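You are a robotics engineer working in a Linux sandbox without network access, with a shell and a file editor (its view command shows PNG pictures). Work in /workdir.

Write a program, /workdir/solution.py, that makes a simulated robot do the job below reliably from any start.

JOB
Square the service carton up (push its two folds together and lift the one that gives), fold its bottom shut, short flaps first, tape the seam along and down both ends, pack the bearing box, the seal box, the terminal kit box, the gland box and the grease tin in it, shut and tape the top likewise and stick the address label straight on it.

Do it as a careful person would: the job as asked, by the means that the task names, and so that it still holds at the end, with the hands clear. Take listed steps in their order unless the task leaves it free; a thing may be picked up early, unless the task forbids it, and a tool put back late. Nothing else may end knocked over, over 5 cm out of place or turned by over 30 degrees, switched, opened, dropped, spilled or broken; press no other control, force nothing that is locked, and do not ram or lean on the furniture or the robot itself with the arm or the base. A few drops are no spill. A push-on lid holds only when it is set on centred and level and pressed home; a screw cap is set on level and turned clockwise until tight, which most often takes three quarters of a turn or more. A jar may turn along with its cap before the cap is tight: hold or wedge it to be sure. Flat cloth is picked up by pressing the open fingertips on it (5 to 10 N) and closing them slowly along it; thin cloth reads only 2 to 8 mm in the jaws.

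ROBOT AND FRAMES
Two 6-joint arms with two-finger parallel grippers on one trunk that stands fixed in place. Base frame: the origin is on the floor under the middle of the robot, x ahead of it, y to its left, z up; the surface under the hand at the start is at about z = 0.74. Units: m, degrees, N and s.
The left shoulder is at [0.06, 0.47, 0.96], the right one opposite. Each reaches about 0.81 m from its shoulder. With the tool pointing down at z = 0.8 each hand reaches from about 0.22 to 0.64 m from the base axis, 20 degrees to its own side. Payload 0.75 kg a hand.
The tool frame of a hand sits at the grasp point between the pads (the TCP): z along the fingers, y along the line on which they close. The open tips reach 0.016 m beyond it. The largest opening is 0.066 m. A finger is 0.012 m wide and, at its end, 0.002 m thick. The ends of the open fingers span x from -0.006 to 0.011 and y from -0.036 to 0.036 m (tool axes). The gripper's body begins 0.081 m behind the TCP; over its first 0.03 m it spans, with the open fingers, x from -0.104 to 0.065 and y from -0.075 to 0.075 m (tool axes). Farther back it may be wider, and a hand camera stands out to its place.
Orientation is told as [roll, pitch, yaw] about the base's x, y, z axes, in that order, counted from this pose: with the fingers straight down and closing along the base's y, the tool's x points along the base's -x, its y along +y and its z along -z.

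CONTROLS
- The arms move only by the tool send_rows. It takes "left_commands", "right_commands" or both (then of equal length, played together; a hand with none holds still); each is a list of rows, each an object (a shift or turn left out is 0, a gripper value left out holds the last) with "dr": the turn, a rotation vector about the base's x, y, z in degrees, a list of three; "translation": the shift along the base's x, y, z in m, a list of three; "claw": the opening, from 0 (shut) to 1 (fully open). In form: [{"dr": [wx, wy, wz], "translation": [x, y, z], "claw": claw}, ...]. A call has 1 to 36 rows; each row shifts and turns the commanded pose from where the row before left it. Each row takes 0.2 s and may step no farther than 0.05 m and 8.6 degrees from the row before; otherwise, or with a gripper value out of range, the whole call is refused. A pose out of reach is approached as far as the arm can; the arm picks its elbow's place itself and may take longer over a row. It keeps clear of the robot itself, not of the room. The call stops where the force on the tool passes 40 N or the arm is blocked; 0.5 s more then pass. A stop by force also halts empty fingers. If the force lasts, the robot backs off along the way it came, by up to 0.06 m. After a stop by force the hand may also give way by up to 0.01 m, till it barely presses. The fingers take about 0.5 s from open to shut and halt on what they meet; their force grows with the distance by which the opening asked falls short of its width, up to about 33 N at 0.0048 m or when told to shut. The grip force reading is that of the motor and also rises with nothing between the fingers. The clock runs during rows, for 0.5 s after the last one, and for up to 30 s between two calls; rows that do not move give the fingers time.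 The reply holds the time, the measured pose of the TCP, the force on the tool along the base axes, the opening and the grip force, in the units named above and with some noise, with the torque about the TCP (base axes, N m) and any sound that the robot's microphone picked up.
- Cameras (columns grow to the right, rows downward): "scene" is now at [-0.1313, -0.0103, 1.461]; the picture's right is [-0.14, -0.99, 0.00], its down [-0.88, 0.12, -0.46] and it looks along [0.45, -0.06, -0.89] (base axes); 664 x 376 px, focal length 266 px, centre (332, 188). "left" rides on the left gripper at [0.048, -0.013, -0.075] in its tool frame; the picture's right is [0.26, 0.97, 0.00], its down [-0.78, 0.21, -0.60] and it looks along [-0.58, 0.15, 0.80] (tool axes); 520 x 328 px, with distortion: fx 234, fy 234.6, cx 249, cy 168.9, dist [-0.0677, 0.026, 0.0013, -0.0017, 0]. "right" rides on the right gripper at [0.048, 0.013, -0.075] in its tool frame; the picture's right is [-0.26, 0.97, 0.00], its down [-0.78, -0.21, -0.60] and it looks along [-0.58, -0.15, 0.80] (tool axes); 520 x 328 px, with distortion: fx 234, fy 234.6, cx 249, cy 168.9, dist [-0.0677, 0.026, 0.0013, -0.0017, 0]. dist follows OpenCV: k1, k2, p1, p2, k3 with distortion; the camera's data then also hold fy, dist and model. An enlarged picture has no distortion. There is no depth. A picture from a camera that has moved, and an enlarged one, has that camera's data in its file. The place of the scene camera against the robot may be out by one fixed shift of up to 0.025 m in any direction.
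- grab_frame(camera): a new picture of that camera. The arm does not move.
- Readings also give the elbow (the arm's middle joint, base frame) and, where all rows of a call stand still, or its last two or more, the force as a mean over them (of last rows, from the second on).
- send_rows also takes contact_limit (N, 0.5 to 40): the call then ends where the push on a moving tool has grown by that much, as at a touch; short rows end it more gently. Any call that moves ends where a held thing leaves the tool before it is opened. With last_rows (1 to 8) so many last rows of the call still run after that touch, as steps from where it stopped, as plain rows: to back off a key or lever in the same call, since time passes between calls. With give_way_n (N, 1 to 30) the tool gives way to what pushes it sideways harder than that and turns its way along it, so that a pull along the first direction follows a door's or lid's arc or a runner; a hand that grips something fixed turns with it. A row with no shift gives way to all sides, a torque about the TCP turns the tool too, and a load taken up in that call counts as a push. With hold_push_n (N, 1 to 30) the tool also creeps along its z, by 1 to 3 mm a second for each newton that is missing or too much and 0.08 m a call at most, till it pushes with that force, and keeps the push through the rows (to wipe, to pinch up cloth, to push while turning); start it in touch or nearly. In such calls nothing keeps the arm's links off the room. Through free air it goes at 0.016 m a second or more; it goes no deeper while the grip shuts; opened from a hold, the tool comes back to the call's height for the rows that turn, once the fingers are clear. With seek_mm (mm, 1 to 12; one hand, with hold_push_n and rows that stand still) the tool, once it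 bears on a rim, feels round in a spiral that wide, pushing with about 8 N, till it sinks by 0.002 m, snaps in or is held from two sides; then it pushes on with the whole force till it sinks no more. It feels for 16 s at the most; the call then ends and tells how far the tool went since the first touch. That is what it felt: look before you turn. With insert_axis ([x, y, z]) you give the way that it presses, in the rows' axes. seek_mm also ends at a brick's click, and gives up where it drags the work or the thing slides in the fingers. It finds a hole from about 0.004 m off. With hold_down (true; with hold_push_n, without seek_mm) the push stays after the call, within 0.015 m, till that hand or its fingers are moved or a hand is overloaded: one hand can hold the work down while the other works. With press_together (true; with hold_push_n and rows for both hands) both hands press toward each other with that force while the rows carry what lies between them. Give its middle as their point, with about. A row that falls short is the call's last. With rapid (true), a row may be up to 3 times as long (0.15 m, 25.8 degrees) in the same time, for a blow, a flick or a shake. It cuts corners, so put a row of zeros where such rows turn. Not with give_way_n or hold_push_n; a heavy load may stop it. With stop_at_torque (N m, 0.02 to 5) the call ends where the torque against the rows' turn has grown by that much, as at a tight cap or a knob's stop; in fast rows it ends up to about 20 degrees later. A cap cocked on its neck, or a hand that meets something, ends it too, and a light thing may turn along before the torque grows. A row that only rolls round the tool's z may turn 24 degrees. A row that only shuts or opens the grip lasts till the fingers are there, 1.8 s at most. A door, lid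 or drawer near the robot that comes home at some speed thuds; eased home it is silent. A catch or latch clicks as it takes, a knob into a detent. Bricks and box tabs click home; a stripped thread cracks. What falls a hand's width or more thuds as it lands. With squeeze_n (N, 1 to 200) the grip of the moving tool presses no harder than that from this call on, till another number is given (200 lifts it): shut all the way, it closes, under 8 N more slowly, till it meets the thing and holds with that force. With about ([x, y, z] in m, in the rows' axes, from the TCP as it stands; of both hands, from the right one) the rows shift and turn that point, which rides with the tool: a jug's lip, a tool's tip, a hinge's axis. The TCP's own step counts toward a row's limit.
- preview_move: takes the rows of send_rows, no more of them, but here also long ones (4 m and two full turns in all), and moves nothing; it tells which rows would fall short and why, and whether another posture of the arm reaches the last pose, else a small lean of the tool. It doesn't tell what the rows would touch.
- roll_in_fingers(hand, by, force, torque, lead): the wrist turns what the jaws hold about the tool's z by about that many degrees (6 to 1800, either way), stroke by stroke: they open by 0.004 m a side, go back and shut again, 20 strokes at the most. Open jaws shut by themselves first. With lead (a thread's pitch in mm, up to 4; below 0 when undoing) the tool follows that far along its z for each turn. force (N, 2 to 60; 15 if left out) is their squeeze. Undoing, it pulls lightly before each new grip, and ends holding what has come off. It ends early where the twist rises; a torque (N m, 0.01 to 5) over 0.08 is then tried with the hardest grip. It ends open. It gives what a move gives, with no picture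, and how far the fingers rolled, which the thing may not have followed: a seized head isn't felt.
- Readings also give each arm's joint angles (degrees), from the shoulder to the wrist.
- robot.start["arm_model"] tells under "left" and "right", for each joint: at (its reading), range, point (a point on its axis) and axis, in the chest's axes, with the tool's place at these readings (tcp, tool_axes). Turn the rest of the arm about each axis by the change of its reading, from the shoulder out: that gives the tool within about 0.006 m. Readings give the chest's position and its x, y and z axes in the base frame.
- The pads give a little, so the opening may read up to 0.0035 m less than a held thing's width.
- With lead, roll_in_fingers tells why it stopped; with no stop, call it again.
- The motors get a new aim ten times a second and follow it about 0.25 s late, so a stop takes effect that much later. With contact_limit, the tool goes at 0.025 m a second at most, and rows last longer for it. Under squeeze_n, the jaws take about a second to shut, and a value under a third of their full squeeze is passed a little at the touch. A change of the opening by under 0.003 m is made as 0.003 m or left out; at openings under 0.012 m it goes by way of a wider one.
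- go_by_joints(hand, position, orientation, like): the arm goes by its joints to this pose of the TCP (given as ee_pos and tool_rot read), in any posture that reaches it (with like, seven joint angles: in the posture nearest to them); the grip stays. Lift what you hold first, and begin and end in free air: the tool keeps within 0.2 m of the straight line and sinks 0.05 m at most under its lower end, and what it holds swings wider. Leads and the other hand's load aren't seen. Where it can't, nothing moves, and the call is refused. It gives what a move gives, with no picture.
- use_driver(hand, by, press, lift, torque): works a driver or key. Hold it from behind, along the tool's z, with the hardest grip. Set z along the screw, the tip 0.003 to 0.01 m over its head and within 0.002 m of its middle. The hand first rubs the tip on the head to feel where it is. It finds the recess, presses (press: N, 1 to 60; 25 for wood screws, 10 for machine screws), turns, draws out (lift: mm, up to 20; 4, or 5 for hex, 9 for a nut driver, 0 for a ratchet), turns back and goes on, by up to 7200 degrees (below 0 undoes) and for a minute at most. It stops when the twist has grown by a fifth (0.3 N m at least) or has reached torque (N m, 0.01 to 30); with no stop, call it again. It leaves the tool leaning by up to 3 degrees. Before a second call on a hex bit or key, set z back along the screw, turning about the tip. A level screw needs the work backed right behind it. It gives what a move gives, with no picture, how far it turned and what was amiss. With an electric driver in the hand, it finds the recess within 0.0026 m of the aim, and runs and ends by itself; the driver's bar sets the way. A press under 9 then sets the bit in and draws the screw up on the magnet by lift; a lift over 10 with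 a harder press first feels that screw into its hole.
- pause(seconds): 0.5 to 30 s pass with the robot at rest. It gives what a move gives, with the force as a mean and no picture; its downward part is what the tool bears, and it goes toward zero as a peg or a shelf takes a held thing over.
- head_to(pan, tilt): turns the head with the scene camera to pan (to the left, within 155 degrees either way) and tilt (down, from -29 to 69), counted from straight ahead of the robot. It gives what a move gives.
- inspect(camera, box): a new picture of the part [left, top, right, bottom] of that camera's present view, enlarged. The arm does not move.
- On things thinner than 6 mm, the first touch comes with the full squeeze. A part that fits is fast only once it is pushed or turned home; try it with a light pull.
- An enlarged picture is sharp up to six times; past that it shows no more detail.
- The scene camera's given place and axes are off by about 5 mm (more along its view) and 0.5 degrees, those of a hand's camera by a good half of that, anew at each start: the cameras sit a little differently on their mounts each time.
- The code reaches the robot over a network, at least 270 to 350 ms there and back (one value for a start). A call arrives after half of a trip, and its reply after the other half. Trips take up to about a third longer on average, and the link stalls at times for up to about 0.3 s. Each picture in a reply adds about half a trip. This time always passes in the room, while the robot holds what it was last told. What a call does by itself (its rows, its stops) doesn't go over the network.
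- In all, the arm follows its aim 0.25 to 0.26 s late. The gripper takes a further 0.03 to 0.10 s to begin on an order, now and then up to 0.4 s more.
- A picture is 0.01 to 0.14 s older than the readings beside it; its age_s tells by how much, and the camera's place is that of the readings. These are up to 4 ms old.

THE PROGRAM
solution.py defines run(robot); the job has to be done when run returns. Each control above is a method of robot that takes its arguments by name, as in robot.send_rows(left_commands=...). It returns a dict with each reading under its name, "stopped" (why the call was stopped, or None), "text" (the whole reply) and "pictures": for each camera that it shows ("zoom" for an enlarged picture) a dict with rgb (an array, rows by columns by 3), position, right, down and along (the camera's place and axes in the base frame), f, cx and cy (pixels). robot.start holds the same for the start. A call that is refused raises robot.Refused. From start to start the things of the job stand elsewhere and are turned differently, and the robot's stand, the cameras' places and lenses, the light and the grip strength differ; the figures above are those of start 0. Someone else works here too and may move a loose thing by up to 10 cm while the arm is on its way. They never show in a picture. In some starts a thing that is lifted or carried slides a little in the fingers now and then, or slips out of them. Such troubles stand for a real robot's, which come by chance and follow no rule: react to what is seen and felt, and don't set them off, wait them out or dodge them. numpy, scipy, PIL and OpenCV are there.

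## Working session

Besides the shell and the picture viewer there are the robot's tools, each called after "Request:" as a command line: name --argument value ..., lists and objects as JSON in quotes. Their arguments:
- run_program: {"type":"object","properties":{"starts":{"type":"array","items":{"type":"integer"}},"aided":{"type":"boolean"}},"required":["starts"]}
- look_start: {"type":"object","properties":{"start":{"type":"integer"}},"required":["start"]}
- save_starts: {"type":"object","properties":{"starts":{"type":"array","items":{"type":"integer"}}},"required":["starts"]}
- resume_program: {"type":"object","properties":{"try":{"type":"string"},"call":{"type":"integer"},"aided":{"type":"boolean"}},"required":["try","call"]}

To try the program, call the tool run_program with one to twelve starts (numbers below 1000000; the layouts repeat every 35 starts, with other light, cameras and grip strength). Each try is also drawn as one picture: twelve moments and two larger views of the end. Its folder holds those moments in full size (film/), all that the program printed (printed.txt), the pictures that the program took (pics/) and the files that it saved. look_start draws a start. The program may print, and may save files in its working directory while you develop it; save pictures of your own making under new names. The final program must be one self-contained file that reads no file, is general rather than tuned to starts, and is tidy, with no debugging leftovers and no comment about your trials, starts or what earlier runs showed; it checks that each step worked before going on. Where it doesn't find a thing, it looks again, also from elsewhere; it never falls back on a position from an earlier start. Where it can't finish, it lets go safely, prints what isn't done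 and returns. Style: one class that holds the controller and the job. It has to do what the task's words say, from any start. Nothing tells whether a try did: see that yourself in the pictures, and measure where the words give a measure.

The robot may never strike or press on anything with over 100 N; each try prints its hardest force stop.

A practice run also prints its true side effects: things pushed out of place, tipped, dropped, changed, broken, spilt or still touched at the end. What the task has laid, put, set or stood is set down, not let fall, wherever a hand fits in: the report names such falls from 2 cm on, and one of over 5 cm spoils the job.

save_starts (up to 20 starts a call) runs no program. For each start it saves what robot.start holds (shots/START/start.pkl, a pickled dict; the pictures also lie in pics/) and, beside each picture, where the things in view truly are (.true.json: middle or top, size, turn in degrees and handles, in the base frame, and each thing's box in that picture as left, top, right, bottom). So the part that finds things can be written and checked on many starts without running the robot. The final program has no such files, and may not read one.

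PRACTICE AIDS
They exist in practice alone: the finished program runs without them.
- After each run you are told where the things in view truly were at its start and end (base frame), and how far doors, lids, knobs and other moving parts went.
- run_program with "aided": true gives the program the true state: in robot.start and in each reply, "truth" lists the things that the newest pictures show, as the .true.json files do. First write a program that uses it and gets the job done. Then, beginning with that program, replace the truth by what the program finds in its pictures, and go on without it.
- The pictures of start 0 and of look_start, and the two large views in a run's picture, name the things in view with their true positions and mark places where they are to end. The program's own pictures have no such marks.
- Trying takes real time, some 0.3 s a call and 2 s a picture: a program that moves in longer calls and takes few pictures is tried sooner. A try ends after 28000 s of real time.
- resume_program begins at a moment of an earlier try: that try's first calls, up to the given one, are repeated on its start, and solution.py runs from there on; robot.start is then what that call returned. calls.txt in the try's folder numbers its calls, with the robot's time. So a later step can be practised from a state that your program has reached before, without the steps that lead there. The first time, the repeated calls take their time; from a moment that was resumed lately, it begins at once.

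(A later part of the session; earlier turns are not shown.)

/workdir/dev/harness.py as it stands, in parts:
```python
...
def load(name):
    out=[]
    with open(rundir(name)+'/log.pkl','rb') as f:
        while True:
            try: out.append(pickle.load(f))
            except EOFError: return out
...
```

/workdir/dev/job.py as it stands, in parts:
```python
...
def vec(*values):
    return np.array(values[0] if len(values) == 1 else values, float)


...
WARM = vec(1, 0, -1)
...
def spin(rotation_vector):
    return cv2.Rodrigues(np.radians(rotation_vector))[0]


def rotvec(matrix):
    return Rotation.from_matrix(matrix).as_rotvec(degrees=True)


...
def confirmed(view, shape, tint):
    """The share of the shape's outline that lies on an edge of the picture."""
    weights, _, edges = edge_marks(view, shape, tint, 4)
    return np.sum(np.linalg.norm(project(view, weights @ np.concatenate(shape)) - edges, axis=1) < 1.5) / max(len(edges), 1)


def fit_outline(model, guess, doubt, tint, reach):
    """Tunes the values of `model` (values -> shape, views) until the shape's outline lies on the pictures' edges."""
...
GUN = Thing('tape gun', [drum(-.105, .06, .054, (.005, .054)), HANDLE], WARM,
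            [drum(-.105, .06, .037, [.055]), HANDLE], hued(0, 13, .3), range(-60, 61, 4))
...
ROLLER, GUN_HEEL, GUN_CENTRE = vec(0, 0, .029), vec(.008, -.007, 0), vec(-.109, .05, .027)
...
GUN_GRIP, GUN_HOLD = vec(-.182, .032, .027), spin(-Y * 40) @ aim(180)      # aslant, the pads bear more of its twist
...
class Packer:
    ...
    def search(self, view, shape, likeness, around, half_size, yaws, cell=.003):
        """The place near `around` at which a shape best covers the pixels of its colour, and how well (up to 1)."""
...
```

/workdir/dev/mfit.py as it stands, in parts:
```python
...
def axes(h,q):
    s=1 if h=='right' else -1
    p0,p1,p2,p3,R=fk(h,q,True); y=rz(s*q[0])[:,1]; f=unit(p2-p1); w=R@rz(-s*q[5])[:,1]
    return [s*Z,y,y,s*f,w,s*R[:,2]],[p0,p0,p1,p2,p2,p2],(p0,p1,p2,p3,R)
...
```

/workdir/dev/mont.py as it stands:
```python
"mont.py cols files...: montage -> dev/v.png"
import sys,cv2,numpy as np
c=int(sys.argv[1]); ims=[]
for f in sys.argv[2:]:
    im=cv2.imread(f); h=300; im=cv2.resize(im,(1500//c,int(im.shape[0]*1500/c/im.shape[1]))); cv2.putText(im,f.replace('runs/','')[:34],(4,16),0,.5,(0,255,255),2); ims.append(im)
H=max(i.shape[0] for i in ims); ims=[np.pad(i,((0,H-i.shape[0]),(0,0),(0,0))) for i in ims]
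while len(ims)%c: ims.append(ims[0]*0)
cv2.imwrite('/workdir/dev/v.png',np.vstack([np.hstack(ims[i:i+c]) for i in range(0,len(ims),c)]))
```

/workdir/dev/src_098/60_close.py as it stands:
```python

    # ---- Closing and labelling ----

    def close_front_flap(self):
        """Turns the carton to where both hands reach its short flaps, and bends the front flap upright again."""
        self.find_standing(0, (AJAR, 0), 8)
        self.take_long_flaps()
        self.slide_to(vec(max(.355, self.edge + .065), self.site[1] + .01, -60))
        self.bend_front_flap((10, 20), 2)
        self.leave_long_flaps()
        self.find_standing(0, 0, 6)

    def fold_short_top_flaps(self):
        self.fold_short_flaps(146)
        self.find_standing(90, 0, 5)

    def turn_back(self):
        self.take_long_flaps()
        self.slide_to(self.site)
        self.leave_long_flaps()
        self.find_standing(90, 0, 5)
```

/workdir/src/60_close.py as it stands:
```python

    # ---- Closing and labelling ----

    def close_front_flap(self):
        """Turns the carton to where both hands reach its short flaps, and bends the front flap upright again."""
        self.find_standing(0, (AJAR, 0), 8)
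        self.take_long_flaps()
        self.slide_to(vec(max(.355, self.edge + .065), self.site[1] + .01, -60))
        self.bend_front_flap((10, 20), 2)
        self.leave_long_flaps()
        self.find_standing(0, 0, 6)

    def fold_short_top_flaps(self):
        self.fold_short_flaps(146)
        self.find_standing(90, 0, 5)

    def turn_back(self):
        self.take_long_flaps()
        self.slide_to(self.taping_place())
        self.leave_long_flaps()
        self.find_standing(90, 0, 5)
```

```bash
cd /workdir && cat > /tmp/g4.py <<'E'
import sys,time; sys.path.insert(0,'/workdir/dev')
from post import *
D=pickle.load(open('/tmp/guns.pkl','rb'))
def fit(d,guess,doubt):
    view=dict(d['view']); view['rgb']=view['rgb'].astype('f4'); point,rotation=d['pose']; origin,axes=-GUN_HOLD.T@GUN_GRIP,GUN_HOLD.T; res=[0]
    def model(values):
        turned=axes@spin(values[3:]); res[0]=origin+axes@(GUN_GRIP+values[:3])-turned@GUN_GRIP,turned
        return [point+(res[0][0]+part@turned.T)@rotation.T for part in GUN.outline],[view]
    v=fit_outline(model,vec(guess),vec(doubt),WARM,45); sh,_=model(v)
    o,A=res[0]; to,tA=d['true']
    return v,confirmed(view,sh,WARM),((o+A@ROLLER)-(to+tA@ROLLER))@tA
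for d in D:
    if not d['first']: continue
    t=time.time()
    to,tA=d['true']; tv=np.r_[GUN_HOLD@(to+tA@GUN_GRIP)*1e3,rotvec(GUN_HOLD@tA)]
    o=[]
    for g in ((0,0,0,0,0,0),(-.003,0,-.012,0,-6,0),(-.005,0,-.024,0,-12,0)):
        v,sh,e=fit(d,g,(.004,.001,.004,2,8,2)); o.append('%s %.2f e%s'%(np.r_[v[:3]*1e3,v[3:]].round().astype(int),sh,(e*1e3).round().astype(int)))
    print(d['run'],d['n'],tv.round().astype(int),'|',' | '.join(o))
E
python3 /tmp/g4.py | sed 's/  */ /g' | cut -c1-200
```

```text
114_start35 325 [ 1 -4 3 3 -2 -1] | [ 0 0 -1 -1 -2 -1] 0.64 e[-2 4 -2] | [ 0 0 -2 -1 -3 -1] 0.64 e[-2 4 -1] | [ 1 0 -19 1 -9 -1] 0.27 e[-3 4 1]
114_start35 929 [-1 -5 4 -1 -2 -1] | [-2 -1 -2 -1 -2 -1] 0.68 e[-2 4 -5] | [-2 0 -3 -1 -3 -1] 0.66 e[-2 5 -5] | [ 0 0 -20 1 -9 -1] 0.27 e[-2 4 -4]
114_start37 298 [ 1 4 3 -4 1 0] | [ 0 0 -3 0 0 -1] 0.66 e[-2 -7 -5] | [ 0 0 -4 0 -1 -1] 0.66 e[-2 -7 -5] | [ -1 0 -20 0 -10 -1] 0.32 e[-6 -8 10]
114_start37 915 [ 1 3 2 -1 -2 -1] | [ 0 0 -3 0 -3 -2] 0.65 e[-2 -6 -3] | [-1 0 -4 1 -4 -2] 0.69 e[-3 -7 -2] | [ 0 0 -21 1 -12 -2] 0.31 e[-5 -7 7]
114_start40 280 [ 0 0 -1 -1 0 0] | [ 0 -2 -1 0 -1 -1] 0.63 e[ 0 -3 1] | [ 0 -2 -2 0 -1 -1] 0.64 e[ 0 -3 1] | [ 0 -2 -22 0 -12 -1] 0.23 e[-4 -3 16]
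114_start40 924 [-1 0 -3 1 2 -1] | [ 0 -2 -3 0 1 -1] 0.65 e[ 0 -2 5] | [ 0 -2 -4 0 1 -1] 0.65 e[ 0 -2 5] | [ -2 -1 -21 -1 -12 -1] 0.32 e[-6 -1 28]
114_start42 289 [ -2 -2 -19 1 -9 -1] | [-1 -2 -6 -2 3 -1] 0.45 e[ 0 2 -23] | [ -3 -2 -23 0 -9 -1] 0.78 e[-1 1 -3] | [ -3 -1 -24 0 -10 -1] 0.78 e[-2 1 -2]
114_start42 496 [ 2 0 7 -2 -1 0] | [ 2 -1 2 -1 0 0] 0.55 e[ 0 -2 -7] | [ 3 -1 -6 -1 -2 0] 0.42 e[ 0 0 -9] | [ 3 -1 -22 1 -11 -1] 0.22 e[-3 -3 1]
114_start54 328 [ 3 -3 3 -1 0 0] | [ 2 1 -1 0 0 -1] 0.62 e[-1 3 -4] | [ 1 1 -3 0 -1 -1] 0.61 e[-2 2 -3] | [ 2 1 -20 2 -8 -2] 0.21 e[-3 0 0]
114_start54 512 [ 3 -3 3 1 0 -1] | [ 1 1 -2 -1 0 -1] 0.64 e[-2 3 -2] | [ 0 1 -3 0 -1 -1] 0.63 e[-3 2 -2] | [ 1 1 -20 2 -7 -2] 0.28 e[-3 1 -1]
114_start54 1110 [ 3 -3 -24 -1 -16 -1] | [-2 1 -1 1 -1 -1] 0.27 e[ -5 5 -26] | [ 2 0 -25 -1 -13 0] 0.56 e[-1 6 -9] | [ 2 1 -29 -1 -16 -1] 0.76 e[-3 3 -4]
114_start54 1315 [ 1 -3 2 1 0 0] | [ 0 0 -2 -1 -1 -1] 0.67 e[-2 2 -2] | [ 0 1 -3 -1 -1 -1] 0.64 e[-2 2 -2] | [ 0 1 -21 2 -7 -1] 0.31 e[-3 0 -2]
114_start56 299 [ 1 0 1 0 0 -1] | [ 0 0 -2 0 0 -1] 0.71 e[-1 -1 0] | [ 0 0 -2 -1 -1 -1] 0.73 e[-1 -1 0] | [ 1 0 -21 1 -9 -1] 0.25 e[-3 -2 5]
114_start56 905 [ 1 -1 -28 3 -16 -1] | [-2 0 -3 1 -1 -2] 0.40 e[ -2 -2 -21] | [ 0 -1 -26 -1 -14 -1] 0.59 e[0 1 1] | [ 0 0 -30 0 -16 -2] 0.87 e[-1 0 4]
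114_start56 1113 [ 0 -1 0 0 0 -1] | [-1 0 -2 0 0 -1] 0.63 e[-1 -1 0] | [-1 0 -2 0 -1 -1] 0.62 e[-1 -1 0] | [ 0 0 -21 2 -7 -1] 0.28 e[-2 -2 0]
113_start16 358 [ 1 -6 7 1 -1 -1] | [ 0 1 -1 0 -1 -2] 0.59 e[-1 5 -5] | [ 0 1 -2 0 -2 -2] 0.70 e[-2 4 -4] | [ 1 1 -21 1 -12 -1] 0.23 e[-5 5 8]
113_start16 987 [ 1 -7 8 -3 1 -1] | [ 1 0 0 -1 1 -1] 0.55 e[ 0 8 -10] | [ 0 1 -2 0 0 -1] 0.53 e[-1 6 -9] | [ 0 1 -21 1 -11 -1] 0.20 e[-4 7 4]
113_start17 273 [ 2 0 3 3 -3 -1] | [ 1 -1 1 -1 -4 -1] 0.64 e[-2 -1 2] | [ 0 0 -3 2 -6 -2] 0.55 e[-4 -4 4] | [ 2 0 -21 1 -13 -2] 0.19 e[-5 -3 7]
113_start17 893 [ 3 0 3 -1 -3 -2] | [ 1 -1 1 -1 -3 -2] 0.67 e[-2 0 -1] | [ 0 0 -4 2 -6 -3] 0.57 e[-4 -4 1] | [ 2 -1 -22 0 -16 -2] 0.28 e[-7 -1 15]
113_start19 301 [ 0 -3 2 -2 0 -1] | [-1 1 -3 1 0 -1] 0.61 e[-1 2 -4] | [-1 1 -3 0 0 -1] 0.62 e[-1 2 -4] | [ 0 1 -19 1 -6 -1] 0.22 e[-2 1 -4]
113_start19 457 [ 0 -4 2 -2 1 -1] | [-1 1 -2 0 0 -1] 0.60 e[-2 2 -3] | [-1 1 -3 0 0 -1] 0.60 e[-2 3 -3] | [ 0 1 -21 2 -7 -1] 0.20 e[-2 2 -2]
113_start20 262 [ 1 1 -2 0 -1 -1] | [ 2 -1 -1 -2 -1 -1] 0.59 e[ 1 -2 2] | [ 1 0 -3 -1 -2 -1] 0.57 e[ 0 -3 3] | [ 1 -1 -21 1 -14 -1] 0.29 e[-6 -3 23]
113_start20 924 [ 1 1 -1 -3 -1 0] | [ 1 0 -1 -1 -2 -1] 0.53 e[-1 -4 1] | [ 1 0 -3 0 -2 -1] 0.48 e[-1 -4 1] | [ 1 0 -20 1 -14 -1] 0.22 e[-6 -5 20]
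113_start23 284 [ 3 -1 0 2 3 0] | [ 3 0 1 -1 3 0] 0.61 e[0 2 3] | [ 2 0 -4 2 -1 0] 0.56 e[-1 1 5] | [ 2 1 -22 1 -10 -1] 0.27 e[-5 1 19]
113_start23 868 [ 8 -1 0 -1 2 0] | [ 8 0 1 -1 2 0] 0.57 e[0 2 1] | [ 8 0 -5 2 -1 0] 0.51 e[-1 1 3] | [ 8 1 -23 2 -10 -1] 0.25 e[-4 0 12]
113_start24 280 [ 1 -2 5 0 0 0] | [ 0 -1 1 -1 0 -1] 0.56 e[-1 0 -3] | [ 1 -1 -4 0 -2 -1] 0.45 e[-1 0 -4] | [ 1 0 -22 1 -7 -1] 0.21 e[-1 -1 -5]
113_start24 859 [ 1 -3 4 1 -1 -1] | [ 1 -1 1 -1 -1 -1] 0.57 e[ 0 2 -2] | [ 1 -1 -4 -1 -2 -1] 0.46 e[ 1 3 -4] | [ 2 -1 -22 1 -7 -1] 0.23 e[-1 1 -5]
112_start15 284 [ 0 -5 0 0 0 -1] | [ 0 0 -1 0 -1 -1] 0.66 e[-1 3 3] | [ 0 0 -2 0 -1 -2] 0.66 e[-1 3 2] | [ 1 1 -21 2 -9 -2] 0.25 e[-2 1 7]
112_start15 891 [ 1 -5 0 1 0 -1] | [ 0 0 1 -1 0 -1] 0.67 e[-1 5 2] | [ 0 1 -2 0 -1 -2] 0.64 e[-2 3 2] | [ 2 0 -19 1 -7 -1] 0.25 e[-1 4 4]
112_start18 289 [ 1 4 -5 0 0 0] | [-1 1 1 -2 0 0] 0.67 e[-1 -4 5] | [-1 1 -2 0 -1 -1] 0.62 e[-3 -6 7] | [ 0 0 -22 0 -12 0] 0.26 e[-5 -4 19]
112_start18 868 [ 1 4 -5 -3 0 0] | [ 0 1 0 -2 0 0] 0.63 e[-1 -4 3] | [-1 2 -2 0 -1 -1] 0.55 e[-2 -6 4] | [ 0 1 -22 1 -12 0] 0.25 e[-5 -5 18]
112_start22 288 [ 2 5 -2 -3 0 -1] | [ 1 -1 -1 -1 -1 -1] 0.63 e[-1 -8 2] | [ 1 -1 -2 -1 -1 -1] 0.61 e[-1 -9 2] | [ 1 -1 -23 0 -12 -2] 0.21 e[ -6 -10 16]
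112_start22 883 [ 1 5 -3 -3 0 -1] | [ 1 -1 -2 0 -1 -1] 0.61 e[-1 -8 2] | [ 1 -1 -3 0 -1 -1] 0.61 e[-1 -8 2] | [ 1 -1 -21 0 -12 -2] 0.24 e[ -5 -10 18]
112_start3 281 [-1 -1 -1 2 2 0] | [ 0 0 -1 1 0 -1] 0.70 e[ 0 -2 6] | [ 0 0 -2 0 0 -1] 0.66 e[ 0 -2 6] | [ 0 0 -22 1 -9 -1] 0.19 e[-3 -3 13]
112_start3 890 [ 1 -1 -1 2 0 -1] | [ 2 0 -1 1 -1 -2] 0.62 e[ 0 -2 6] | [ 2 0 -2 0 -1 -2] 0.57 e[ 0 -2 6] | [ 2 1 -20 1 -10 -2] 0.21 e[-3 -2 15]
```

```bash
cd /workdir && for r in runs/11[234]_*; do echo -n "${r#runs/} "; grep -E '^\[[0-9]+\] tape gun \[(\S+ ){5}\S+\]|gun gripped' $r/dbg.txt | sed -E 's/.*gun gripped.*/|/; s/^\[[0-9]+\] tape gun \[[^]]*\] ([0-9]+)m.*/\1/' | tr '\n' ' '; echo; done; cat dev/rips.sh; grep -n -A16 'def reach_over' src/*.py; grep -n -A14 'def above' src/*.py;  grep -n -A18 'def flip_wrist' src/*.py
```

```text
112_start15 | 659 534 678 614 180 205 511 | 640 588 506 565 209 256 627 
112_start16 
112_start17 
112_start18 | 667 556 644 626 319 326 699 | 648 604 571 659 402 380 484 
112_start22 | 624 602 674 624 247 163 667 | 620 287 202 441 355 330 641 
112_start3 | 696 533 596 609 286 330 600 | 630 587 620 602 293 348 722 
113_start16 | 591 624 674 516 242 264 574 | 560 549 604 670 239 286 583 
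113_start17 | 638 600 617 606 305 366 670 | 670 660 409 591 453 435 737 
113_start19 | 609 655 667 659 169 178 652 | 591 648 744 545 125 80 632 
113_start20 | 585 624 620 609 352 272 537 | 527 522 560 598 261 304 581 
113_start23 | 609 602 581 500 264 151 618 | 573 562 478 556 344 247 624 
113_start24 | 561 405 619 512 157 131 639 | 573 573 554 566 205 179 663 
114_start35 | 637 674 527 596 226 315 660 | 688 699 689 587 433 411 688 
114_start37 | 649 731 677 568 489 532 698 | 653 726 731 649 505 436 713 
114_start40 | 632 621 670 615 242 263 750 | 646 571 708 594 367 398 732 
114_start42 | 389 352 356 326 161 213 319 | 549 615 644 
114_start54 | 628 733 562 618 397 455 663 | 640 671 587 640 329 312 640 | 275 269 183 185 171 195 259 | 678 563 667 
114_start56 | 714 630 778 722 284 309 753 | 369 357 341 224 200 172 224 | 620 634 723 
#!/bin/bash
for r in "$@"; do for d in runs/$r*; do echo $d; awk '/STEP (10|27) /{p=1;c=0} p&&/\] (roll|edge|heard|press)/{ if($2=="heard") printf "%s ", $3 $4 $5 $6; else if($2=="edge"){printf "| "} else {match($0,/true \[[^]]*\]/); t=substr($0,RSTART+6,RLENGTH-7); gsub("m","",t); split(t,a," "); if (a[1]+0>125||a[1]+0<-125) printf "(%s %s w%s h%s) ",$3,$4,a[2],a[3]; else printf ".%s ",a[2]} } /STEP (11|28) /{p=0; print ""}' $d/dbg.txt; done; done
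src/20_eyes.py:155:    def reach_over(self, hand, thing, waypoint):
src/20_eyes.py-156-        """Brings a hand to `waypoint(place)` over a thing and gives its place, as seen from there."""
src/20_eyes.py-157-        for _ in range(5):
src/20_eyes.py-158-            place = self.find(thing)
src/20_eyes.py-159-            if place is not None:
src/20_eyes.py-160-                self.travel(**{hand: waypoint(place)}, rest=3)
src/20_eyes.py-161-                view = self.look(hand)
src/20_eyes.py-162-                seen, share = self.locate(thing.outline, place, [view], thing.tint, doubt=(.008, .008, 4))
src/20_eyes.py-163-                self.drawn(thing.name, [view], placed(thing.outline, seen), seen, share)  #dev
src/20_eyes.py-164-                if share > .45:
src/20_eyes.py-165-                    return seen
src/20_eyes.py-166-            self.park(hand)
src/20_eyes.py-167-        raise Trouble(f'the {thing.name} is not found')
src/20_eyes.py-168-
src/20_eyes.py-169-    def calibration_poses(self, hand, target, count=9):
src/20_eyes.py-170-        """Poses that show the target, with the joints set as differently as may be."""
src/20_eyes.py-171-        poses = [facing(hand, vec(x, target[1] + y * SIDE[hand], z), target, roll)
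src/50_pack.py:116:    def above(self, hand, waypoint, height=.97):
src/50_pack.py-117-        """Over a waypoint, high enough to clear the carton, and as much nearer to the shoulder as that takes."""
src/50_pack.py-118-        raised = shifted(waypoint, Z * max(0, height - lowest(waypoint)))
src/50_pack.py-119-        inward = unit((shoulder(hand) - raised[0]) * (1, 1, 0))
src/50_pack.py-120-        return next(pose for pose in (shifted(raised, inward * step / 100) for step in range(80)) if stretch(hand, pose) < .55)
src/50_pack.py-121-
src/50_pack.py-122-    def in_the_way(self, item):
src/50_pack.py-123-        return [obstacle for name, obstacle in self.obstacles.items() if name != item.name] + [self.bulk()]
src/50_pack.py-124-
src/50_pack.py-125-    def grasp_pose(self, item, place, grasp, back=0.):
src/50_pack.py-126-        heading, slant = rz(place[2] + grasp.turn), spin(X * grasp.roll) @ aim(0, grasp.lean)
src/50_pack.py-127-        return at(spot(place, item.size[2] - .016 - abs(grasp.roll) * .0001) + heading @ (X * grasp.slide - slant[:, 2] * back),
src/50_pack.py-128-                  heading @ rz(grasp.skew) @ slant)
src/50_pack.py-129-
src/50_pack.py-130-    def best_grasp(self, hand, item, place, leans, askew=False):
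src/30_erect.py:34:    def flip_wrist(self, hand):
src/30_erect.py-35-        self.travel(**{hand: self.stretched(hand)})
src/30_erect.py-36-        self.bend[hand] *= -1
src/30_erect.py-37-        self.restart_arm(hand, self.stretched(hand))
src/30_erect.py-38-
src/30_erect.py-39-    def find_carton(self, shape, guess, doubt, hands=HANDS):
src/30_erect.py-40-        """Updates the carton's place from the lookouts, and gives the values that set its shape.
src/30_erect.py-41-
src/30_erect.py-42-        The hands' cameras are the surer ones, so the scene camera's error is tuned along with it.
src/30_erect.py-43-        """
src/30_erect.py-44-        def model(values):
src/30_erect.py-45-            self.error['scene'] = values[-6:].reshape(2, 3)
src/30_erect.py-46-            return placed(shape(values[3:-6]), values), [self.corrected(view) for view in views]
src/30_erect.py-47-
src/30_erect.py-48-        self.park(*hands)
src/30_erect.py-49-        scene_error = self.error['scene']
src/30_erect.py-50-        for reach in (20, 35):
src/30_erect.py-51-            views = [self.snap('scene', self.zoom_box(spot(self.carton, .1), .22)), *map(self.snap, hands)]
src/30_erect.py-52-            values = self.carton
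```

```bash
cd /workdir && grep -n 'def ' src/30_erect.py src/20_eyes.py src/60_close.py| cut -c1-150; sed -n '/def taping_place/,$p' src/30_erect.py
```

```text
src/30_erect.py:4:    def on_carton(self, point, rotation, force=ZERO, offset=TIP):
src/30_erect.py:9:    def on_flap(self, wall, angle, rotation, radius=.06, gap=.005, push=0., aside=ZERO, offset=TIP):
src/30_erect.py:16:    def carton_point(self, hand, offset=TIP):
src/30_erect.py:21:    def stretched(self, hand):
src/30_erect.py:24:    def lookout(self, hand):
src/30_erect.py:29:    def park(self, *hands):
src/30_erect.py:34:    def flip_wrist(self, hand):
src/30_erect.py:39:    def find_carton(self, shape, guess, doubt, hands=HANDS):
src/30_erect.py:44:        def model(values):
src/30_erect.py:67:    def find_again(self):
src/30_erect.py:70:    def find_standing(self, short, long, doubt=12, hands=HANDS):
src/30_erect.py:74:    def bulk(self):
src/30_erect.py:79:    def lies_flat(self):
src/30_erect.py:82:    def find_flat(self):
src/30_erect.py:91:    def find_edge(self):
src/30_erect.py:98:    def calibrate(self):
src/30_erect.py:117:    def backing(self, point, lean=8, force=ZERO):
src/30_erect.py:122:    def squaring(self, stop, fold, angle, force, slid=0., lean=8, height=0., press=0., gap=0.):
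src/30_erect.py:128:    def squaring_stages(self, slide):
src/30_erect.py:136:    def plan_squaring(self):
src/30_erect.py:154:    def place_for_squaring(self):
src/30_erect.py:156:        def cost(place):
src/30_erect.py:168:    def drag_flat(self, end):
src/30_erect.py:170:        def on_top(place, height=0.):
src/30_erect.py:186:    def make_room(self):
src/30_erect.py:210:    def square_up(self):
src/30_erect.py:212:        def beside_folds(height):
src/30_erect.py:216:        def opened(*stage):
src/30_erect.py:219:        def corner(angle, force=0., press=0.):
src/30_erect.py:223:        def span():
src/30_erect.py:280:    def tip_up(self, half, upright, lean, above, spread):
src/30_erect.py:288:        def holding(hand, tip, lift=0., back=0., slant=0.):
src/30_erect.py:301:        def both(*stages, **options):
src/30_erect.py:304:        def strain(hand, lean):
src/30_erect.py:328:    def stand_up(self):
src/30_erect.py:333:    def fold_short_flaps(self, deepest):
src/30_erect.py:335:        def flaps(angle, push=0.):
src/30_erect.py:354:    def fold_short_bottom_flaps(self):
src/30_erect.py:358:    def taping_place(self):
src/30_erect.py:362:    def turn_lengthwise(self):
src/30_erect.py:364:        def holding(share, lift=0.):
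src/30_erect.py:385:    def fold_long_flaps(self):
src/30_erect.py:392:        def flap(hand, angle, radius=.066, gap=.004, push=0.):
src/30_erect.py:395:        def fold(hand, other, height):
src/30_erect.py:415:    def hold_flaps(self):
src/30_erect.py:417:        def left(angle, gap=.008, push=0.):
src/30_erect.py:420:        def right(angle, radius=.06, gap=.008, push=0.):
src/20_eyes.py:4:    def snap(self, camera, box=None):
src/20_eyes.py:21:    def corrected(self, view):
src/20_eyes.py:27:    def look(self, camera):
src/20_eyes.py:30:    def zoom_box(self, point, radius):
src/20_eyes.py:38:    def zoom(self, point, radius):
src/20_eyes.py:41:    def search(self, view, shape, likeness, around, half_size, yaws, cell=.003):
src/20_eyes.py:58:    def balanced(self, view, colours):
src/20_eyes.py:65:    def search_print(self, view, item, around, half_size, cell=.002):
src/20_eyes.py:87:    def locate_print(self, view, item, place):
src/20_eyes.py:92:    def locate(self, shape, guess, views, tint=WARM, reach=20, doubt=(.02, .02, 5)):
src/20_eyes.py:96:    def find(self, thing):
src/20_eyes.py:104:    def side_views(self, hand):
src/20_eyes.py:114:    def survey(self, hand, wanted):
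src/20_eyes.py:133:    def survey_tools(self, hand, view):
src/20_eyes.py:141:    def crowding(self, points, margin):
src/20_eyes.py:147:    def free_places(self, wanted, outline, margin, obstacles, xs, ys):
src/20_eyes.py:149:        def cost(place):
src/20_eyes.py:155:    def reach_over(self, hand, thing, waypoint):
src/20_eyes.py:169:    def calibration_poses(self, hand, target, count=9):
src/20_eyes.py:184:    def fit_errors(self, place, views):
src/20_eyes.py:186:        def model(values):
src/60_close.py:4:    def close_front_flap(self):
src/60_close.py:13:    def fold_short_top_flaps(self):
src/60_close.py:17:    def turn_back(self):
    def taping_place(self):
        """Where the right arm has reach to spare at both ends of the seam."""
        return vec(self.site[0], max(self.site[1] - .025, -.06), SITE[2] + 80 * (SITE[0] - self.site[0]))

    def turn_lengthwise(self):
        """Takes the carton by its front flap and turns it till the seam points away from the robot."""
        def holding(share, lift=0.):
            place = self.carton + (goal - self.carton) * share
            return at(spot(place, self.rim + .056 + lift) - rz(place[2]) @ Y * HALF_CARTON[1], aim(place[2], (place[2] - goal[2]) / 4))

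        goal = self.taping_place()
        for _ in range(3):
            self.travel(right=holding(0, .05), claw=.7)
            self.settle(RIGHT)
            self.move(right=holding(0), speed=.06)
            self.grip(0, RIGHT)
            self.move(right=[holding(share, .004) for share in np.linspace(0, 1, 7)], speed=.05, turning=25)
            self.move(right=holding(1))
            self.settle(RIGHT)
            self.grip(.6, RIGHT)
            self.move(right=holding(1, .06))
            self.carton = goal
            self.find_standing(90, 0, 5)
            if np.all(np.abs(self.carton - goal) < (.012, .015, 4)):
                return
        raise Trouble('the carton does not stay where it is put')

    def fold_long_flaps(self):
        """Folds one after the other, each while the other hand backs the carton up.

        A short flap that stands a little high jams one of them, until the other one has pressed it down.
        """
        rotations = {LEFT: aim(-90, 55), RIGHT: aim(90, 45)}

        def flap(hand, angle, radius=.066, gap=.004, push=0.):
            return self.on_flap(Y * SIDE[hand], angle, rotations[hand], radius, gap, push)

        def fold(hand, other, height):
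            self.move(**{hand: flap(hand, 0, gap=.02), other: flap(other, 0, height, .022)})
            self.settle(*HANDS)
            for angle, push in ((0, 0), (15, 6), (30, 6), (50, 5), (70, 4), (86, 4)):
                self.move(**{hand: flap(hand, angle, push=push), other: flap(other, 0, height, .003, push * cos_sin(angle)[0])},
                          speed=.04, rows=3)
                if angle in (30, 86): self.note('long', angle)  #dev
                if np.linalg.norm(self.lag(hand)) > .018:
                    break
            self.move(**{hand: [flap(hand, angle * share) for share in (.8, .45)] + [flap(hand, 0, gap=.02)],
                         other: flap(other, 0, height, .022)})
            return angle > 80

        self.travel(flap(LEFT, 0, .1, .06), flap(RIGHT, 0, .11, .06))
        folded = fold(LEFT, RIGHT, .025 if self.rim == RIM_ON_FLAPS else -.012)
        if not (fold(RIGHT, LEFT, -.012) and (folded or fold(LEFT, RIGHT, -.012))):
            raise Trouble('a long flap is jammed')
        self.move(flap(LEFT, 0, .1, .04), flap(RIGHT, 0, .1, .04), speed=.1)
        self.find_standing(90, 48)

    def hold_flaps(self):
        """Brings both long flaps down and leaves the left hand's fingers on them, one on each."""
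        def left(angle, gap=.008, push=0.):
            return self.on_flap(Y, angle, aim(0, 40), .06, gap, push, vec(-.03, -OPENING / 2, 0))

        def right(angle, radius=.06, gap=.008, push=0.):
            return self.on_flap(-Y, angle, aim(90, 45), radius, gap, push, X * .07)

        self.travel(shifted(left(45, .04), Z * .03), right(0, .1, .03), claw={LEFT: 1, RIGHT: .4})
        self.move(left(45, .04), right(45, gap=.02))
        self.settle(*HANDS)
        self.move(right=[right(angle, push=(angle - 30) / 10) for angle in (45, 60, 75, 90)], speed=.05)
        self.move([left(angle, push=(angle - 30) / 6) for angle in (45, 60, 75, 90)], speed=.05)
        self.move(right=[right(90, gap=.03), right(0, .1, .06)])
        self.settle(LEFT, along=[Y])
        self.note('held', self.carton_point(LEFT))  #dev
        shut, views = standing_carton(self.rim, [90] * 4), []
        for eye in placed([vec((.2, -.13, .13), (0, -.22, .2), (-.17, -.17, .17)) + Z * self.rim], self.carton)[0]:
            self.travel(right=facing(RIGHT, eye, spot(self.carton, self.rim - .02)), claw=1, rest=3)
            views.append(self.look(RIGHT))
        self.carton, share = self.locate(shut, self.carton, views, doubt=(.008, .008, 2))
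        self.drawn('carton', views, placed(shut, self.carton), self.carton, [share, share])  #dev
        if share < .25:
            raise Trouble('the carton has been pushed away')
```

```bash
cd /workdir && cat > /tmp/r1.py <<'E'
import sys,re,glob; sys.path.insert(0,'/workdir/dev')
from harness import *
for run in sys.argv[1:]:
    lines=open(run+'/dbg.txt').read().split('\n'); L=None; out=None; last=0
    for l in lines:
        m=re.match(r'\[(\d+)\] (\S+) (\S+)',l)
        if not m: continue
        n=int(m[1])
        if m[2]=='STEP':
            if out: print(run[5:],''.join(out))
            out=[] if 'tape_seam' in l else None; last=n
            if out is not None and L is None: L=load(run)
        elif out is not None and m[2] in('roll','edge','side','away'):
            h=''.join((L[i][2].get('heard') or '') for i in range(last+1,n+1) if isinstance(L[i][2],dict)); last=n
            lag=re.search(r'lag \[(\S+)m (\S+)m (\S+)m\]',l)
            c=str(h.count('rip')) +('S' if 'snap' in h else '')
            out.append(c if m[2]=='roll' else ' '+m[2][0]+c+' ')
            if lag and m[2]=='roll' and max(abs(int(x)) for x in lag.groups())>9: out.append('(%d)'%max(abs(int(x)) for x in lag.groups()))
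E
python3 /tmp/r1.py runs/11[234]_* | cut -c1-170
```

```text
112_start15  e0 111 e0 1111 s1 111211 e0  e0 111000S a0 
112_start15  e0 111 e0 1121 s0 112111 e0  e0 111000S a0 
112_start18  e0 1011 e0 1111 s1 111211 e0  e0 111000S a0 
112_start18  e0 111 e0 1111 s0 112111 e0  e0 111000S a0 
112_start22  e0 111 e0 1111 s0 112111 e0  e0 111000S a0 
112_start22  e0 11S01 e0 1111 s0 211211 e0  e0 111000S a0 
112_start3  e0 111 e0 1111 s0 111211 e0  e0 111000S a0 
112_start3  e0 1101 e0 1111 s0 112111 e0  e0 111000S a0 
113_start16  e0 010011 e0 1111 s0 11121(11)1(13) e0  e0 11100(12)0S(12) a0 
113_start16  e0 1011 e0 1111 s0 11121(11)1(13) e0  e0 0110100(11)0S(10) a0 
113_start17  e0 01101 e0 1111 s1 111211 e0  e0 111000S a0 
113_start17  e0 111 e0 1111 s1 111211(10) e0  e0 111000S a0 
113_start19  e0 111 e0 1111 s1 111(12)211 e0  e0 111000S a0 
113_start19  e0 111 e0 1121 s0 111211 e0  e0 111000S a0 
113_start20  e0 111 e0 1111 s0 211211 e0  e0 111000S a0 
113_start20  e0 111 e0 1111 s0 112111 e0  e0 111000S a0 
113_start23  e0 1101 e0 1111 s0 211211 e0  e0 111000S a0 
113_start23  e0 1101 e0 1111 s0 112111 e0  e0 111000S a0 
113_start24  e0 111 e0 1111 s1 111211 e0  e0 111000S a0 
113_start24  e0 111 e0 1111 s0 111211 e0  e0 1011000S a0 
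114_start35  e0 0101001 e0 1111 s0 1112(10)1(12)1(12) e0  e0 01110(10)0S(13) a0 
114_start35  e0 001S01S1 e0 1111 s0 11121(11)1(14) e0  e0 11010(10)0(14)0S(14) a0 
114_start37  e0 1101 e0 1111 s0 111211 e0  e0 111000S a0 
114_start37  e0 012S1 e0 1111 s0 111211(10) e0  e0 11100(11)0S(10) a0 
114_start40  e0 1011 e0 1111 s0 211211 e0  e0 111000S a0 
114_start40  e0 1011 e0 111(10)1 s0 211211 e0  e0 111000S a0 
114_start42  e0 00000000000 e0 0000 s0 000(11)0(22)0(26)0(28) e0  e0 0(22)0(22)0(21)0(20)0(20)0(19)0(21)0(21)0(21)0(24)0(24)0(28)0(30)0(29)0(31)0(32) a0 
114_start54  e0 0000111 e0 0000 s1S 111211 e0  e0 1000001000S a0 
114_start54  e0 000111 e0 1111 s1 11(11)1211 e0  e0 1000000100S a0 
114_start54  e0 00000000000 e0 0(10)0(15)0(19)0(13) s0 0(18)0(17)0(21)0(25)0(29)0(30) e0  e0 0(18)0(22)0(20)0(21)0(22)0(21)0(22)0(21)0(24)0(24)0(25)0(28)0(30)0(32)0(33)0(
114_start56  e0 1011 e0 1111 s0 111211 e0  e0 111000S a0 
114_start56  e0 00000000000 e0 0(11)0(15)0(20)0(14) s0 0(21)0(22)0(25)0(29)0(33)0(30) e0  e0 0(20)0(21)0(20)0(21)0(22)0(22)0(22)0(22)0(23)0(24)0(25)0(28)0(31)0(33)0(35)0(
```

```bash
cd /workdir && awk '/STEP 8 /{p=1} /STEP 11/{if(p)exit} p' runs/114_start54/dbg.txt | cut -c1-150 | sed 's/ bb=.*//' | head -44; grep -m3 -n -i 'error\|calib' runs/114_start54/dbg.txt | cut -c1-250
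```

```text
[289] STEP 8 hold_flaps t 593.1
[298] held [-33m -7m 195m] | lag 3 -1 -0; 2 0 -2; | [374m -57m 921m -30 90]
[304] carton [378m -53m -28.7] [459m 459m] | [374m -58m 921m -30 90]
[304] STEP 9 take_gun t 625.2
[307] tape gun [667m -462m 10.5] 634m 909m | [514m -436m 769m 10 0]
[311] tape gun [667m -462m 10.5] 630m 909m | [514m -436m 769m 10 0]
[314] tape gun [665m -458m 10.4] 860m | [514m -436m 769m 10 0]
[322] gun gripped 22m | lag 4 1 0; 1 -0 1; | [374m -58m 921m -30 90]
[328] tape gun [2m 1m -1m -405m -97m -977m] 628m | [460m -305m 1042m 85 91]
[328] STEP 10 tape_seam t 678.2
[331] tape gun [2m -0m 0m 415m 1.9 238m] 733m | [579m -164m 996m 141 93]
[335] edge mine [142m -1m -47m] p108 true [142m 7m -49m] p108 [374m -58m -30] lag [0m 1m 1m] F15 op21.8
[338] roll 4m 4.4 mine [133m -2m -44m] p109 true [140m 7m -50m] p105 [374m -58m -30] lag [-1m -1m 1m] F16 op21.8
[340] roll 8m 3.6 mine [131m -3m -43m] p109 true [140m 7m -51m] p105 [374m -58m -30] lag [-3m -0m 1m] F24 op22.0
[343] roll 12m 4 mine [129m -3m -42m] p108 true [139m 7m -51m] p104 [374m -58m -30] lag [-5m 0m 1m] F7 op22.0
[346] roll 16m 3.9 mine [127m -4m -41m] p108 true [139m 7m -52m] p103 [374m -58m -30] lag [-7m 1m 1m] F10 op22.4
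[348] heard rip
[349] roll 20m 4 mine [124m -2m -38m] p108 true [141m 8m -49m] p101 [374m -58m -30] lag [-8m -1m -1m] F14 op22.6
[350] heard rip
[352] roll 20m 4.6 mine [122m -1m -16m] p105 true [140m 10m -29m] p98 [374m -58m -30] lag [-6m -2m -4m] F16 op22.8
[354] heard rip
[355] roll 20m 4.3 mine [122m -1m 1m] p103 true [140m 11m -10m] p96 [374m -58m -30] lag [-6m -2m -3m] F22 op22.8
[357] tape gun [0m -0m 1m 183m -1.7 1290m] 562m | [533m -139m 1080m 118 93]
[360] edge mine [110m -0m 22m] p97 true [109m 18m 17m] p96 [374m -58m -30] lag [0m 0m -1m] F19 op21.8
[363] roll 0 6.8 mine [112m -2m 16m] p97 true [107m 16m 16m] p98 [374m -58m -30] lag [-2m 2m -2m] F7 op21.8
[366] roll 0 5 mine [92m -0m 16m] p97 true [86m 15m 16m] p98 [374m -58m -30] lag [-5m 0m -2m] F10 op21.8
[368] roll 0 6.1 mine [68m -1m 16m] p97 true [62m 12m 14m] p98 [374m -58m -30] lag [-4m 1m -2m] F15 op21.8
[370] roll 0 7.3 mine [43m -1m 16m] p96 true [36m 13m 14m] p98 [374m -58m -30] lag [-3m 1m -2m] F15 op21.8
[371] heard snap, rip
[376] side | lag 0 2 -7; -0 1 -2; | [375m -58m 921m -30 90]
[377] tape gun [2m 0m 0m 153m 2.3 -2.1] 618m | [468m -104m 1074m 130 93]
[378] heard rip
[379] roll 0 5.8 mine [13m 0m 16m] p85 true [12m 5m 14m] p85 [375m -57m -30] lag [-3m -0m -2m] F12 op21.8
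[380] heard rip
[381] roll 0 10.1 mine [-19m -0m 15m] p69 true [-16m 1m 12m] p67 [376m -56m -30] lag [-1m 0m -1m] F7 op21.8
[382] heard rip
[384] roll 3m 8.6 mine [-46m 0m 11m] p54 true [-36m 0m 13m] p49 [377m -54m -30] lag [-4m -0m 1m] F9 op21.8
[385] heard rip, rip
[387] roll 5m 7.8 mine [-80m 1m 7m] p41 true [-70m 2m 14m] p35 [377m -54m -30] lag [0m -1m 2m] F14 op22.0
[388] heard rip
[389] roll 6m 7.2 mine [-102m 0m 5m] p33 true [-93m 2m 14m] p28 [377m -54m -30] lag [2m -0m 3m] F10 op22.0
[390] heard rip
[392] roll 7m 6.6 mine [-122m 1m 3m] p27 true [-113m 2m 13m] p21 [377m -54m -30] lag [4m -1m 4m] F14 op22.4
[394] tape gun [1m -0m -0m 129m 587m 1265m] 397m | [146m 76m 1024m -28 91]
1:[0] STEP 0 calibrate t 0
3:[46] calibrated [489m -13m -89.3] 298m [620m 910m 940m 780m 840m 840m 970m 800m 850m 910m 920m 720m 700m 790m 870m 730m 920m 850m 790m] left:[-1112m -160m 279m 2.6 2.2 1.3 -1m -1m 3m 0m -20m -4m 5m 2m 1m -163m 135m 0m] right:[581m 301m 225m -498m -
```

```bash
cd /workdir && cat > /tmp/r2.py <<'E'
import sys,re,glob
for run in sys.argv[1:]:
    out=None
    for l in open(run+'/dbg.txt'):
        m=re.match(r'\[(\d+)\] (\S+) (\S+)',l)
        if not m: continue
        if m[2]=='carton': car=l
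        if m[2]=='STEP':
            if out: print(run[5:],' '.join(out))
            out=[] if 'tape_seam' in l else None
        elif out is not None and m[2] in('roll','edge'):
            t=re.search(r'true \[(\S+) (\S+) (\S+)\]',l)
            if t: out.append(('e' if m[2]=='edge' else '')+t[2].replace('m',''))
        elif out is not None and m[2]=='tape':
            v=re.search(r'\[(\S+) (\S+) (\S+) (\S+) (\S+) (\S+)\] ',l[8:]); f=lambda x: float(x[:-1])/1e3 if x.endswith('m') else float(x)
            if v: out.append('[%.0f,%.0f]'%(f(v[3])*1e3,f(v[5])))
E
python3 /tmp/r2.py runs/11[234]_* | cut -c1-190
```

```text
112_start15 [-0,0] e4 4 3 5 [-0,1] e3 1 0 1 0 [0,-1] 3 -2 -0 -0 1 -0 [-0,-1] e4 [0,-0] e2 6 3 4 3 3 2 [1,0]
112_start15 [0,0] e1 1 3 1 [0,2] e-1 -2 -1 1 -1 [0,0] -0 -1 -0 -2 -2 -3 [-0,-2] e2 [-0,1] e2 2 4 2 4 3 3 [1,1]
112_start18 [0,0] e-1 -0 1 -1 -2 [-1,1] e-1 -2 -4 -1 -4 [0,-0] -1 -2 -2 1 1 -1 [-1,-0] e1 [-0,-0] e-0 0 2 2 4 4 3 [1,1]
112_start18 [-0,0] e1 -2 -1 0 [-1,1] e-0 -2 -3 0 -1 [0,-0] -0 -0 -1 1 1 1 [-1,-0] e0 [-0,0] e1 2 3 1 0 1 4 [1,-0]
112_start22 [-0,-0] e3 3 6 6 [0,2] e2 2 2 0 0 [0,-0] 0 -1 1 1 2 3 [-0,0] e1 [0,0] e1 3 2 5 3 4 5 [1,1]
112_start22 [-0,1] e55 48 50 52 52 [-0,-3] e50 50 36 21 9 [1,2] -14 -28 -43 -63 -74 -84 [0,-0] e-107 [0,0] e-104 -95 -96 -96 -96 -97 -99 [1,0]
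112_start3 [0,0] e3 1 2 3 [-0,1] e2 -1 -0 -4 -3 [1,-1] -2 -5 -3 -5 -1 -3 [-0,-0] e-1 [-0,0] e-3 -1 -0 -1 -1 1 2 [1,1]
112_start3 [0,-0] e56 53 54 57 54 [0,1] e40 37 23 11 -2 [0,-1] -15 -32 -46 -61 -74 -83 [0,-0] e-105 [0,0] e-99 -94 -93 -94 -95 -95 -94 [1,2]
113_start16 [-0,0] e1 -0 2 1 1 3 3 [-1,1] e0 -0 -1 -2 -3 [0,-0] -2 -4 -3 -3 -3 -5 [-1,-1] e-2 [-1,0] e-3 -1 -3 -5 -6 -8 -8 [1,1]
113_start16 [0,-0] e-1 -3 -1 -1 2 [-0,1] e-1 -2 -3 -1 -2 [0,0] -2 -2 0 -0 0 -0 [-1,-2] e4 [-0,1] e1 2 1 -0 3 3 3 3 5 [0,2]
113_start17 [0,-1] e1 -2 -1 -1 0 1 [0,2] e-2 -4 -2 -3 -4 [1,-0] -4 -8 -2 -2 -3 -1 [-1,-0] e-2 [-0,-0] e-4 0 0 1 -1 1 0 [1,-0]
113_start17 [0,-0] e58 53 54 56 [0,2] e42 41 29 14 3 [-0,-0] -13 -27 -40 -55 -69 -79 [-0,0] e-105 [0,0] e-100 -90 -92 -91 -90 -90 -91 [0,0]
113_start19 [0,-0] e3 3 1 4 [0,1] e3 3 2 2 3 [-0,-1] 2 -1 -1 -2 -2 -1 [0,-1] e2 [0,-2] e7 7 9 9 8 7 3 [-0,2]
113_start19 [-0,0] e-2 -1 -2 -0 [0,2] e-4 -7 -6 -4 -7 [0,-1] 1 -1 0 0 -0 -0 [0,-1] e6 [0,-1] e6 8 9 8 8 7 5 [1,1]
113_start20 [0,0] e1 2 -0 3 [0,2] e-0 -0 -0 0 2 [-0,-0] -0 1 0 0 2 0 [-0,0] e-1 [0,-0] e1 -0 2 2 3 3 3 [1,-0]
113_start20 [-1,0] e1 -1 2 4 [0,1] e-1 -2 -1 -2 -1 [1,-0] 3 -0 1 4 1 3 [-0,0] e1 [-0,-0] e3 4 2 3 4 5 6 [1,1]
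113_start23 [-0,-0] e-1 -3 1 1 -0 [0,2] e2 -1 -1 -0 0 [0,0] -1 -3 -3 -1 -3 -0 [0,-0] e-1 [0,-1] e3 4 4 2 -0 -1 -0 [-0,2]
113_start23 [-0,-0] e1 -3 -2 0 0 [-0,1] e2 0 -2 -1 -2 [-0,0] -1 -3 -2 -3 -1 -3 [0,-1] e-2 [0,-0] e-3 1 1 1 2 3 2 [-1,1]
113_start24 [-0,-0] e4 3 4 3 [-0,1] e2 4 4 1 1 [0,-0] -1 1 1 0 0 0 [-0,0] e-3 [0,-0] e-1 1 2 1 1 3 0 [0,1]
113_start24 [-0,-0] e1 -1 1 2 [-0,2] e-2 -1 0 2 1 [0,0] -1 -1 2 1 0 -0 [-0,-0] e2 [0,0] e1 3 3 3 3 4 5 6 [1,0]
114_start35 [-0,-0] e-2 -3 -5 -2 -1 -2 -1 -1 [1,-3] e11 9 7 4 3 [-1,2] -7 -8 -5 -7 -6 -7 [-0,-0] e-6 [-1,0] e-7 -6 -9 -9 -10 -11 -11 [0,-1]
114_start35 [-0,0] e-1 -1 -2 -3 -3 -2 -3 [0,2] e-4 -2 -2 -2 -1 [-0,-0] -2 -4 -2 -3 -3 -3 [-0,-0] e-1 [0,0] e-3 -0 -6 -4 -5 -5 -6 -5 [1,1]
114_start37 [-0,-0] e1 -1 3 3 3 [-0,2] e2 -0 -2 0 -3 [0,-1] 2 -0 0 2 2 2 [1,1] e-1 [0,0] e-2 -1 1 1 3 1 2 [1,-0]
114_start37 [-0,0] e2 1 2 2 4 [0,2] e1 -0 -3 1 -2 [0,-1] 2 -2 0 3 3 3 [1,1] e-1 [0,-0] e0 1 -0 1 -0 3 -1 [0,-0]
114_start40 [0,0] e1 -3 -1 -2 -3 [-0,0] e-1 -4 -3 -2 -1 [0,-1] 1 -2 -1 1 -1 -1 [-0,0] e2 [0,0] e-0 2 1 2 0 -0 -1 [1,1]
114_start40 [0,0] e77 70 72 74 73 [0,1] e60 61 49 38 26 [0,-1] 11 -4 -17 -35 -44 -52 [-0,1] e-78 [0,0] e-74 -68 -68 -68 -67 -66 -68 [1,-0]
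114_start42 [-0,1] e-13 -16 -17 -19 -19 -19 -19 -19 -20 -20 -22 -21 [0,-2] e-18 -25 -26 -27 -30 [0,-3] -69 -85 -106 -127 -138 -146 [0,-2] e-148 [0,-4] e-135 -118 -118 -116 -116 -116 -117 -11
114_start54 [0,2] e7 7 7 7 7 8 10 11 [1,-2] e18 16 15 12 13 [0,2] 5 1 0 2 2 2 [-0,1] e-2 [-0,0] e-5 -1 2 2 -1 -1 -4 -6 -5 -5 -5 [0,1]
114_start54 [1,2] e-1 -3 -2 -1 -1 1 1 [1,-1] e6 6 5 2 4 [0,0] 4 3 4 5 7 6 [-0,-0] e6 [-0,0] e7 6 7 6 6 6 2 2 3 0 2 [0,1]
114_start54 [-0,0] e54 48 47 47 46 46 43 42 41 41 38 39 [0,-2] e21 13 7 -3 -25 [-0,-0] -57 -81 -103 -123 -135 -147 [-0,1] e-159 [0,-0] e-151 -133 -131 -128 -126 -125 -124 -119 -117 -115 -113
114_start56 [0,-0] e4 1 3 4 2 [-0,2] e-0 -1 -1 -2 -2 [0,-1] -5 -7 -7 -7 -8 -9 [-1,-1] e-7 [-0,0] e-7 -6 -3 -6 -5 -3 -5 [1,0]
114_start56 [-0,1] e-17 -21 -20 -22 -23 -24 -26 -23 -26 -26 -31 -31 [-0,-2] e-33 -46 -47 -52 -56 [-0,1] -75 -72 -71 -71 -71 -73 [0,-1] e-71 [-0,-1] e-70 -67 -64 -64 -64 -63 -64 -65 -65 -64 -
```

```bash
cd /workdir && sed -n '/^def silhouette/,/^def confirmed/p' src/00_head.py; grep -n '^WARM\|^HANDLE\|^def drum' -A2 src/00_head.py; ls runs/114_start35 | grep tape | head -12; python3 dev/mont.py 3 runs/114_start54/fit_0328_tape.png runs/114_start54/fit_0331_tape.png runs/114_start54/fit_0357_tape.png runs/114_start54/fit_0377_tape.png runs/114_start54/fit_0394_tape.png $(ls runs/114_start35/fit_03[4-6]*_tape.png | head -1)
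```

```text
def silhouette(pixels, shape, size):
    """The mask of a shape whose corners show at these pixels, and the rim of each part as corner indices."""
    mask, rims, first = np.zeros(size, 'f4'), [], 0
    for part in shape:
        rims.append(first + cv2.convexHull(pixels[first:first + len(part)].astype('f4'), returnPoints=False)[:, 0])
        cv2.fillConvexPoly(mask, (pixels[rims[-1]] * 16).round().astype('i4'), 1, shift=4)
        first += len(part)
    return mask, rims


def edge_marks(view, shape, tint, reach):
    """Looks across the shape's outline, `reach` pixels to each side, for where the tint ends.

    Gives each outline point as weights of the corners, its outward normal and the edge found (NaN for none).
    """
    corners = np.concatenate(shape)
    pixels, each = project(view, corners), np.eye(len(corners))
    mask, rims = silhouette(pixels, shape, view['rgb'].shape[:2])
    weights, tangents = [], []
    for a, b in ((a, b) for rim in rims for a, b in zip(rim, np.roll(rim, -1))):
        count = min(int(np.linalg.norm(pixels[b] - pixels[a]) / 8 + .5), 40)
        weights += [each[a] + (each[b] - each[a]) * (i + .5) / count for i in range(count)]
        tangents += [pixels[b] - pixels[a]] * count
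    weights, tangents = vec(weights), unit(vec(tangents))
    points, normals = project(view, weights @ corners), tangents[:, ::-1] * (1, -1)
    outer = in_sight(view, points) & (sample(mask, points[:, None] + normals[:, None] * vec(2.5, 5, 8)[:, None]).max(1) < .5)
    weights, tangents, points, normals = (x[outer] for x in (weights, tangents, points, normals))
    if not outer.any():
        return weights, normals, points
    offsets = np.arange(-reach - 4, reach + 4.01, .5)
    colours = sample(view['rgb'], points[:, None, None] + offsets[:, None, None] * normals[:, None, None]
                     + np.arange(-2, 3)[:, None] * tangents[:, None, None]).mean(2)
    fall = np.nan_to_num(-2 * gaussian_filter1d(colours @ tint, 2, axis=1, order=1))
    light = colours.max(2)
    fall[~(np.roll(light, -7, 1) > .35 * np.roll(light, 7, 1)) & (tint.sum() == 0)] = 0     # hidden by an arm
    fall[:, :8] = fall[:, -8:] = 0
    best = np.clip(fall.argmax(1), 1, len(offsets) - 2)
    before, peak, after = (fall[np.arange(len(best)), best + i] for i in (-1, 0, 1))
    found = offsets[best] + .25 * (before - after) / np.minimum(before - 2 * peak + after, -1e-6)
    edges = points + found[:, None] * normals
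    edges[(peak < 4) | (before <= 0) | (after <= 0) | ~in_sight(view, edges)] = np.nan
    return weights, normals, edges


def confirmed(view, shape, tint):
57:WARM = vec(1, 0, -1)
58-
59-
--
200:def drum(x, y, radius, zs):
201-    return vec([(x + radius * c, y + radius * s, z) for c, s in zip(*cos_sin(np.arange(0, 360, 15))) for z in zs])
202-
--
408:HANDLE = block((-.294, -.165), (.022, .0425), (.016, .043))
409-GUN = Thing('tape gun', [drum(-.105, .06, .054, (.005, .054)), HANDLE], WARM,
410-            [drum(-.105, .06, .037, [.055]), HANDLE], hued(0, 13, .3), range(-60, 61, 4))
fit_0053_tape.png
fit_0072_tape.png
fit_0104_tape.png
fit_0175_tape.png
fit_0304_tape.png
fit_0308_tape.png
fit_0311_tape.png
fit_0325_tape.png
fit_0328_tape.png
fit_0354_tape.png
fit_0373_tape.png
fit_0390_tape.png
```

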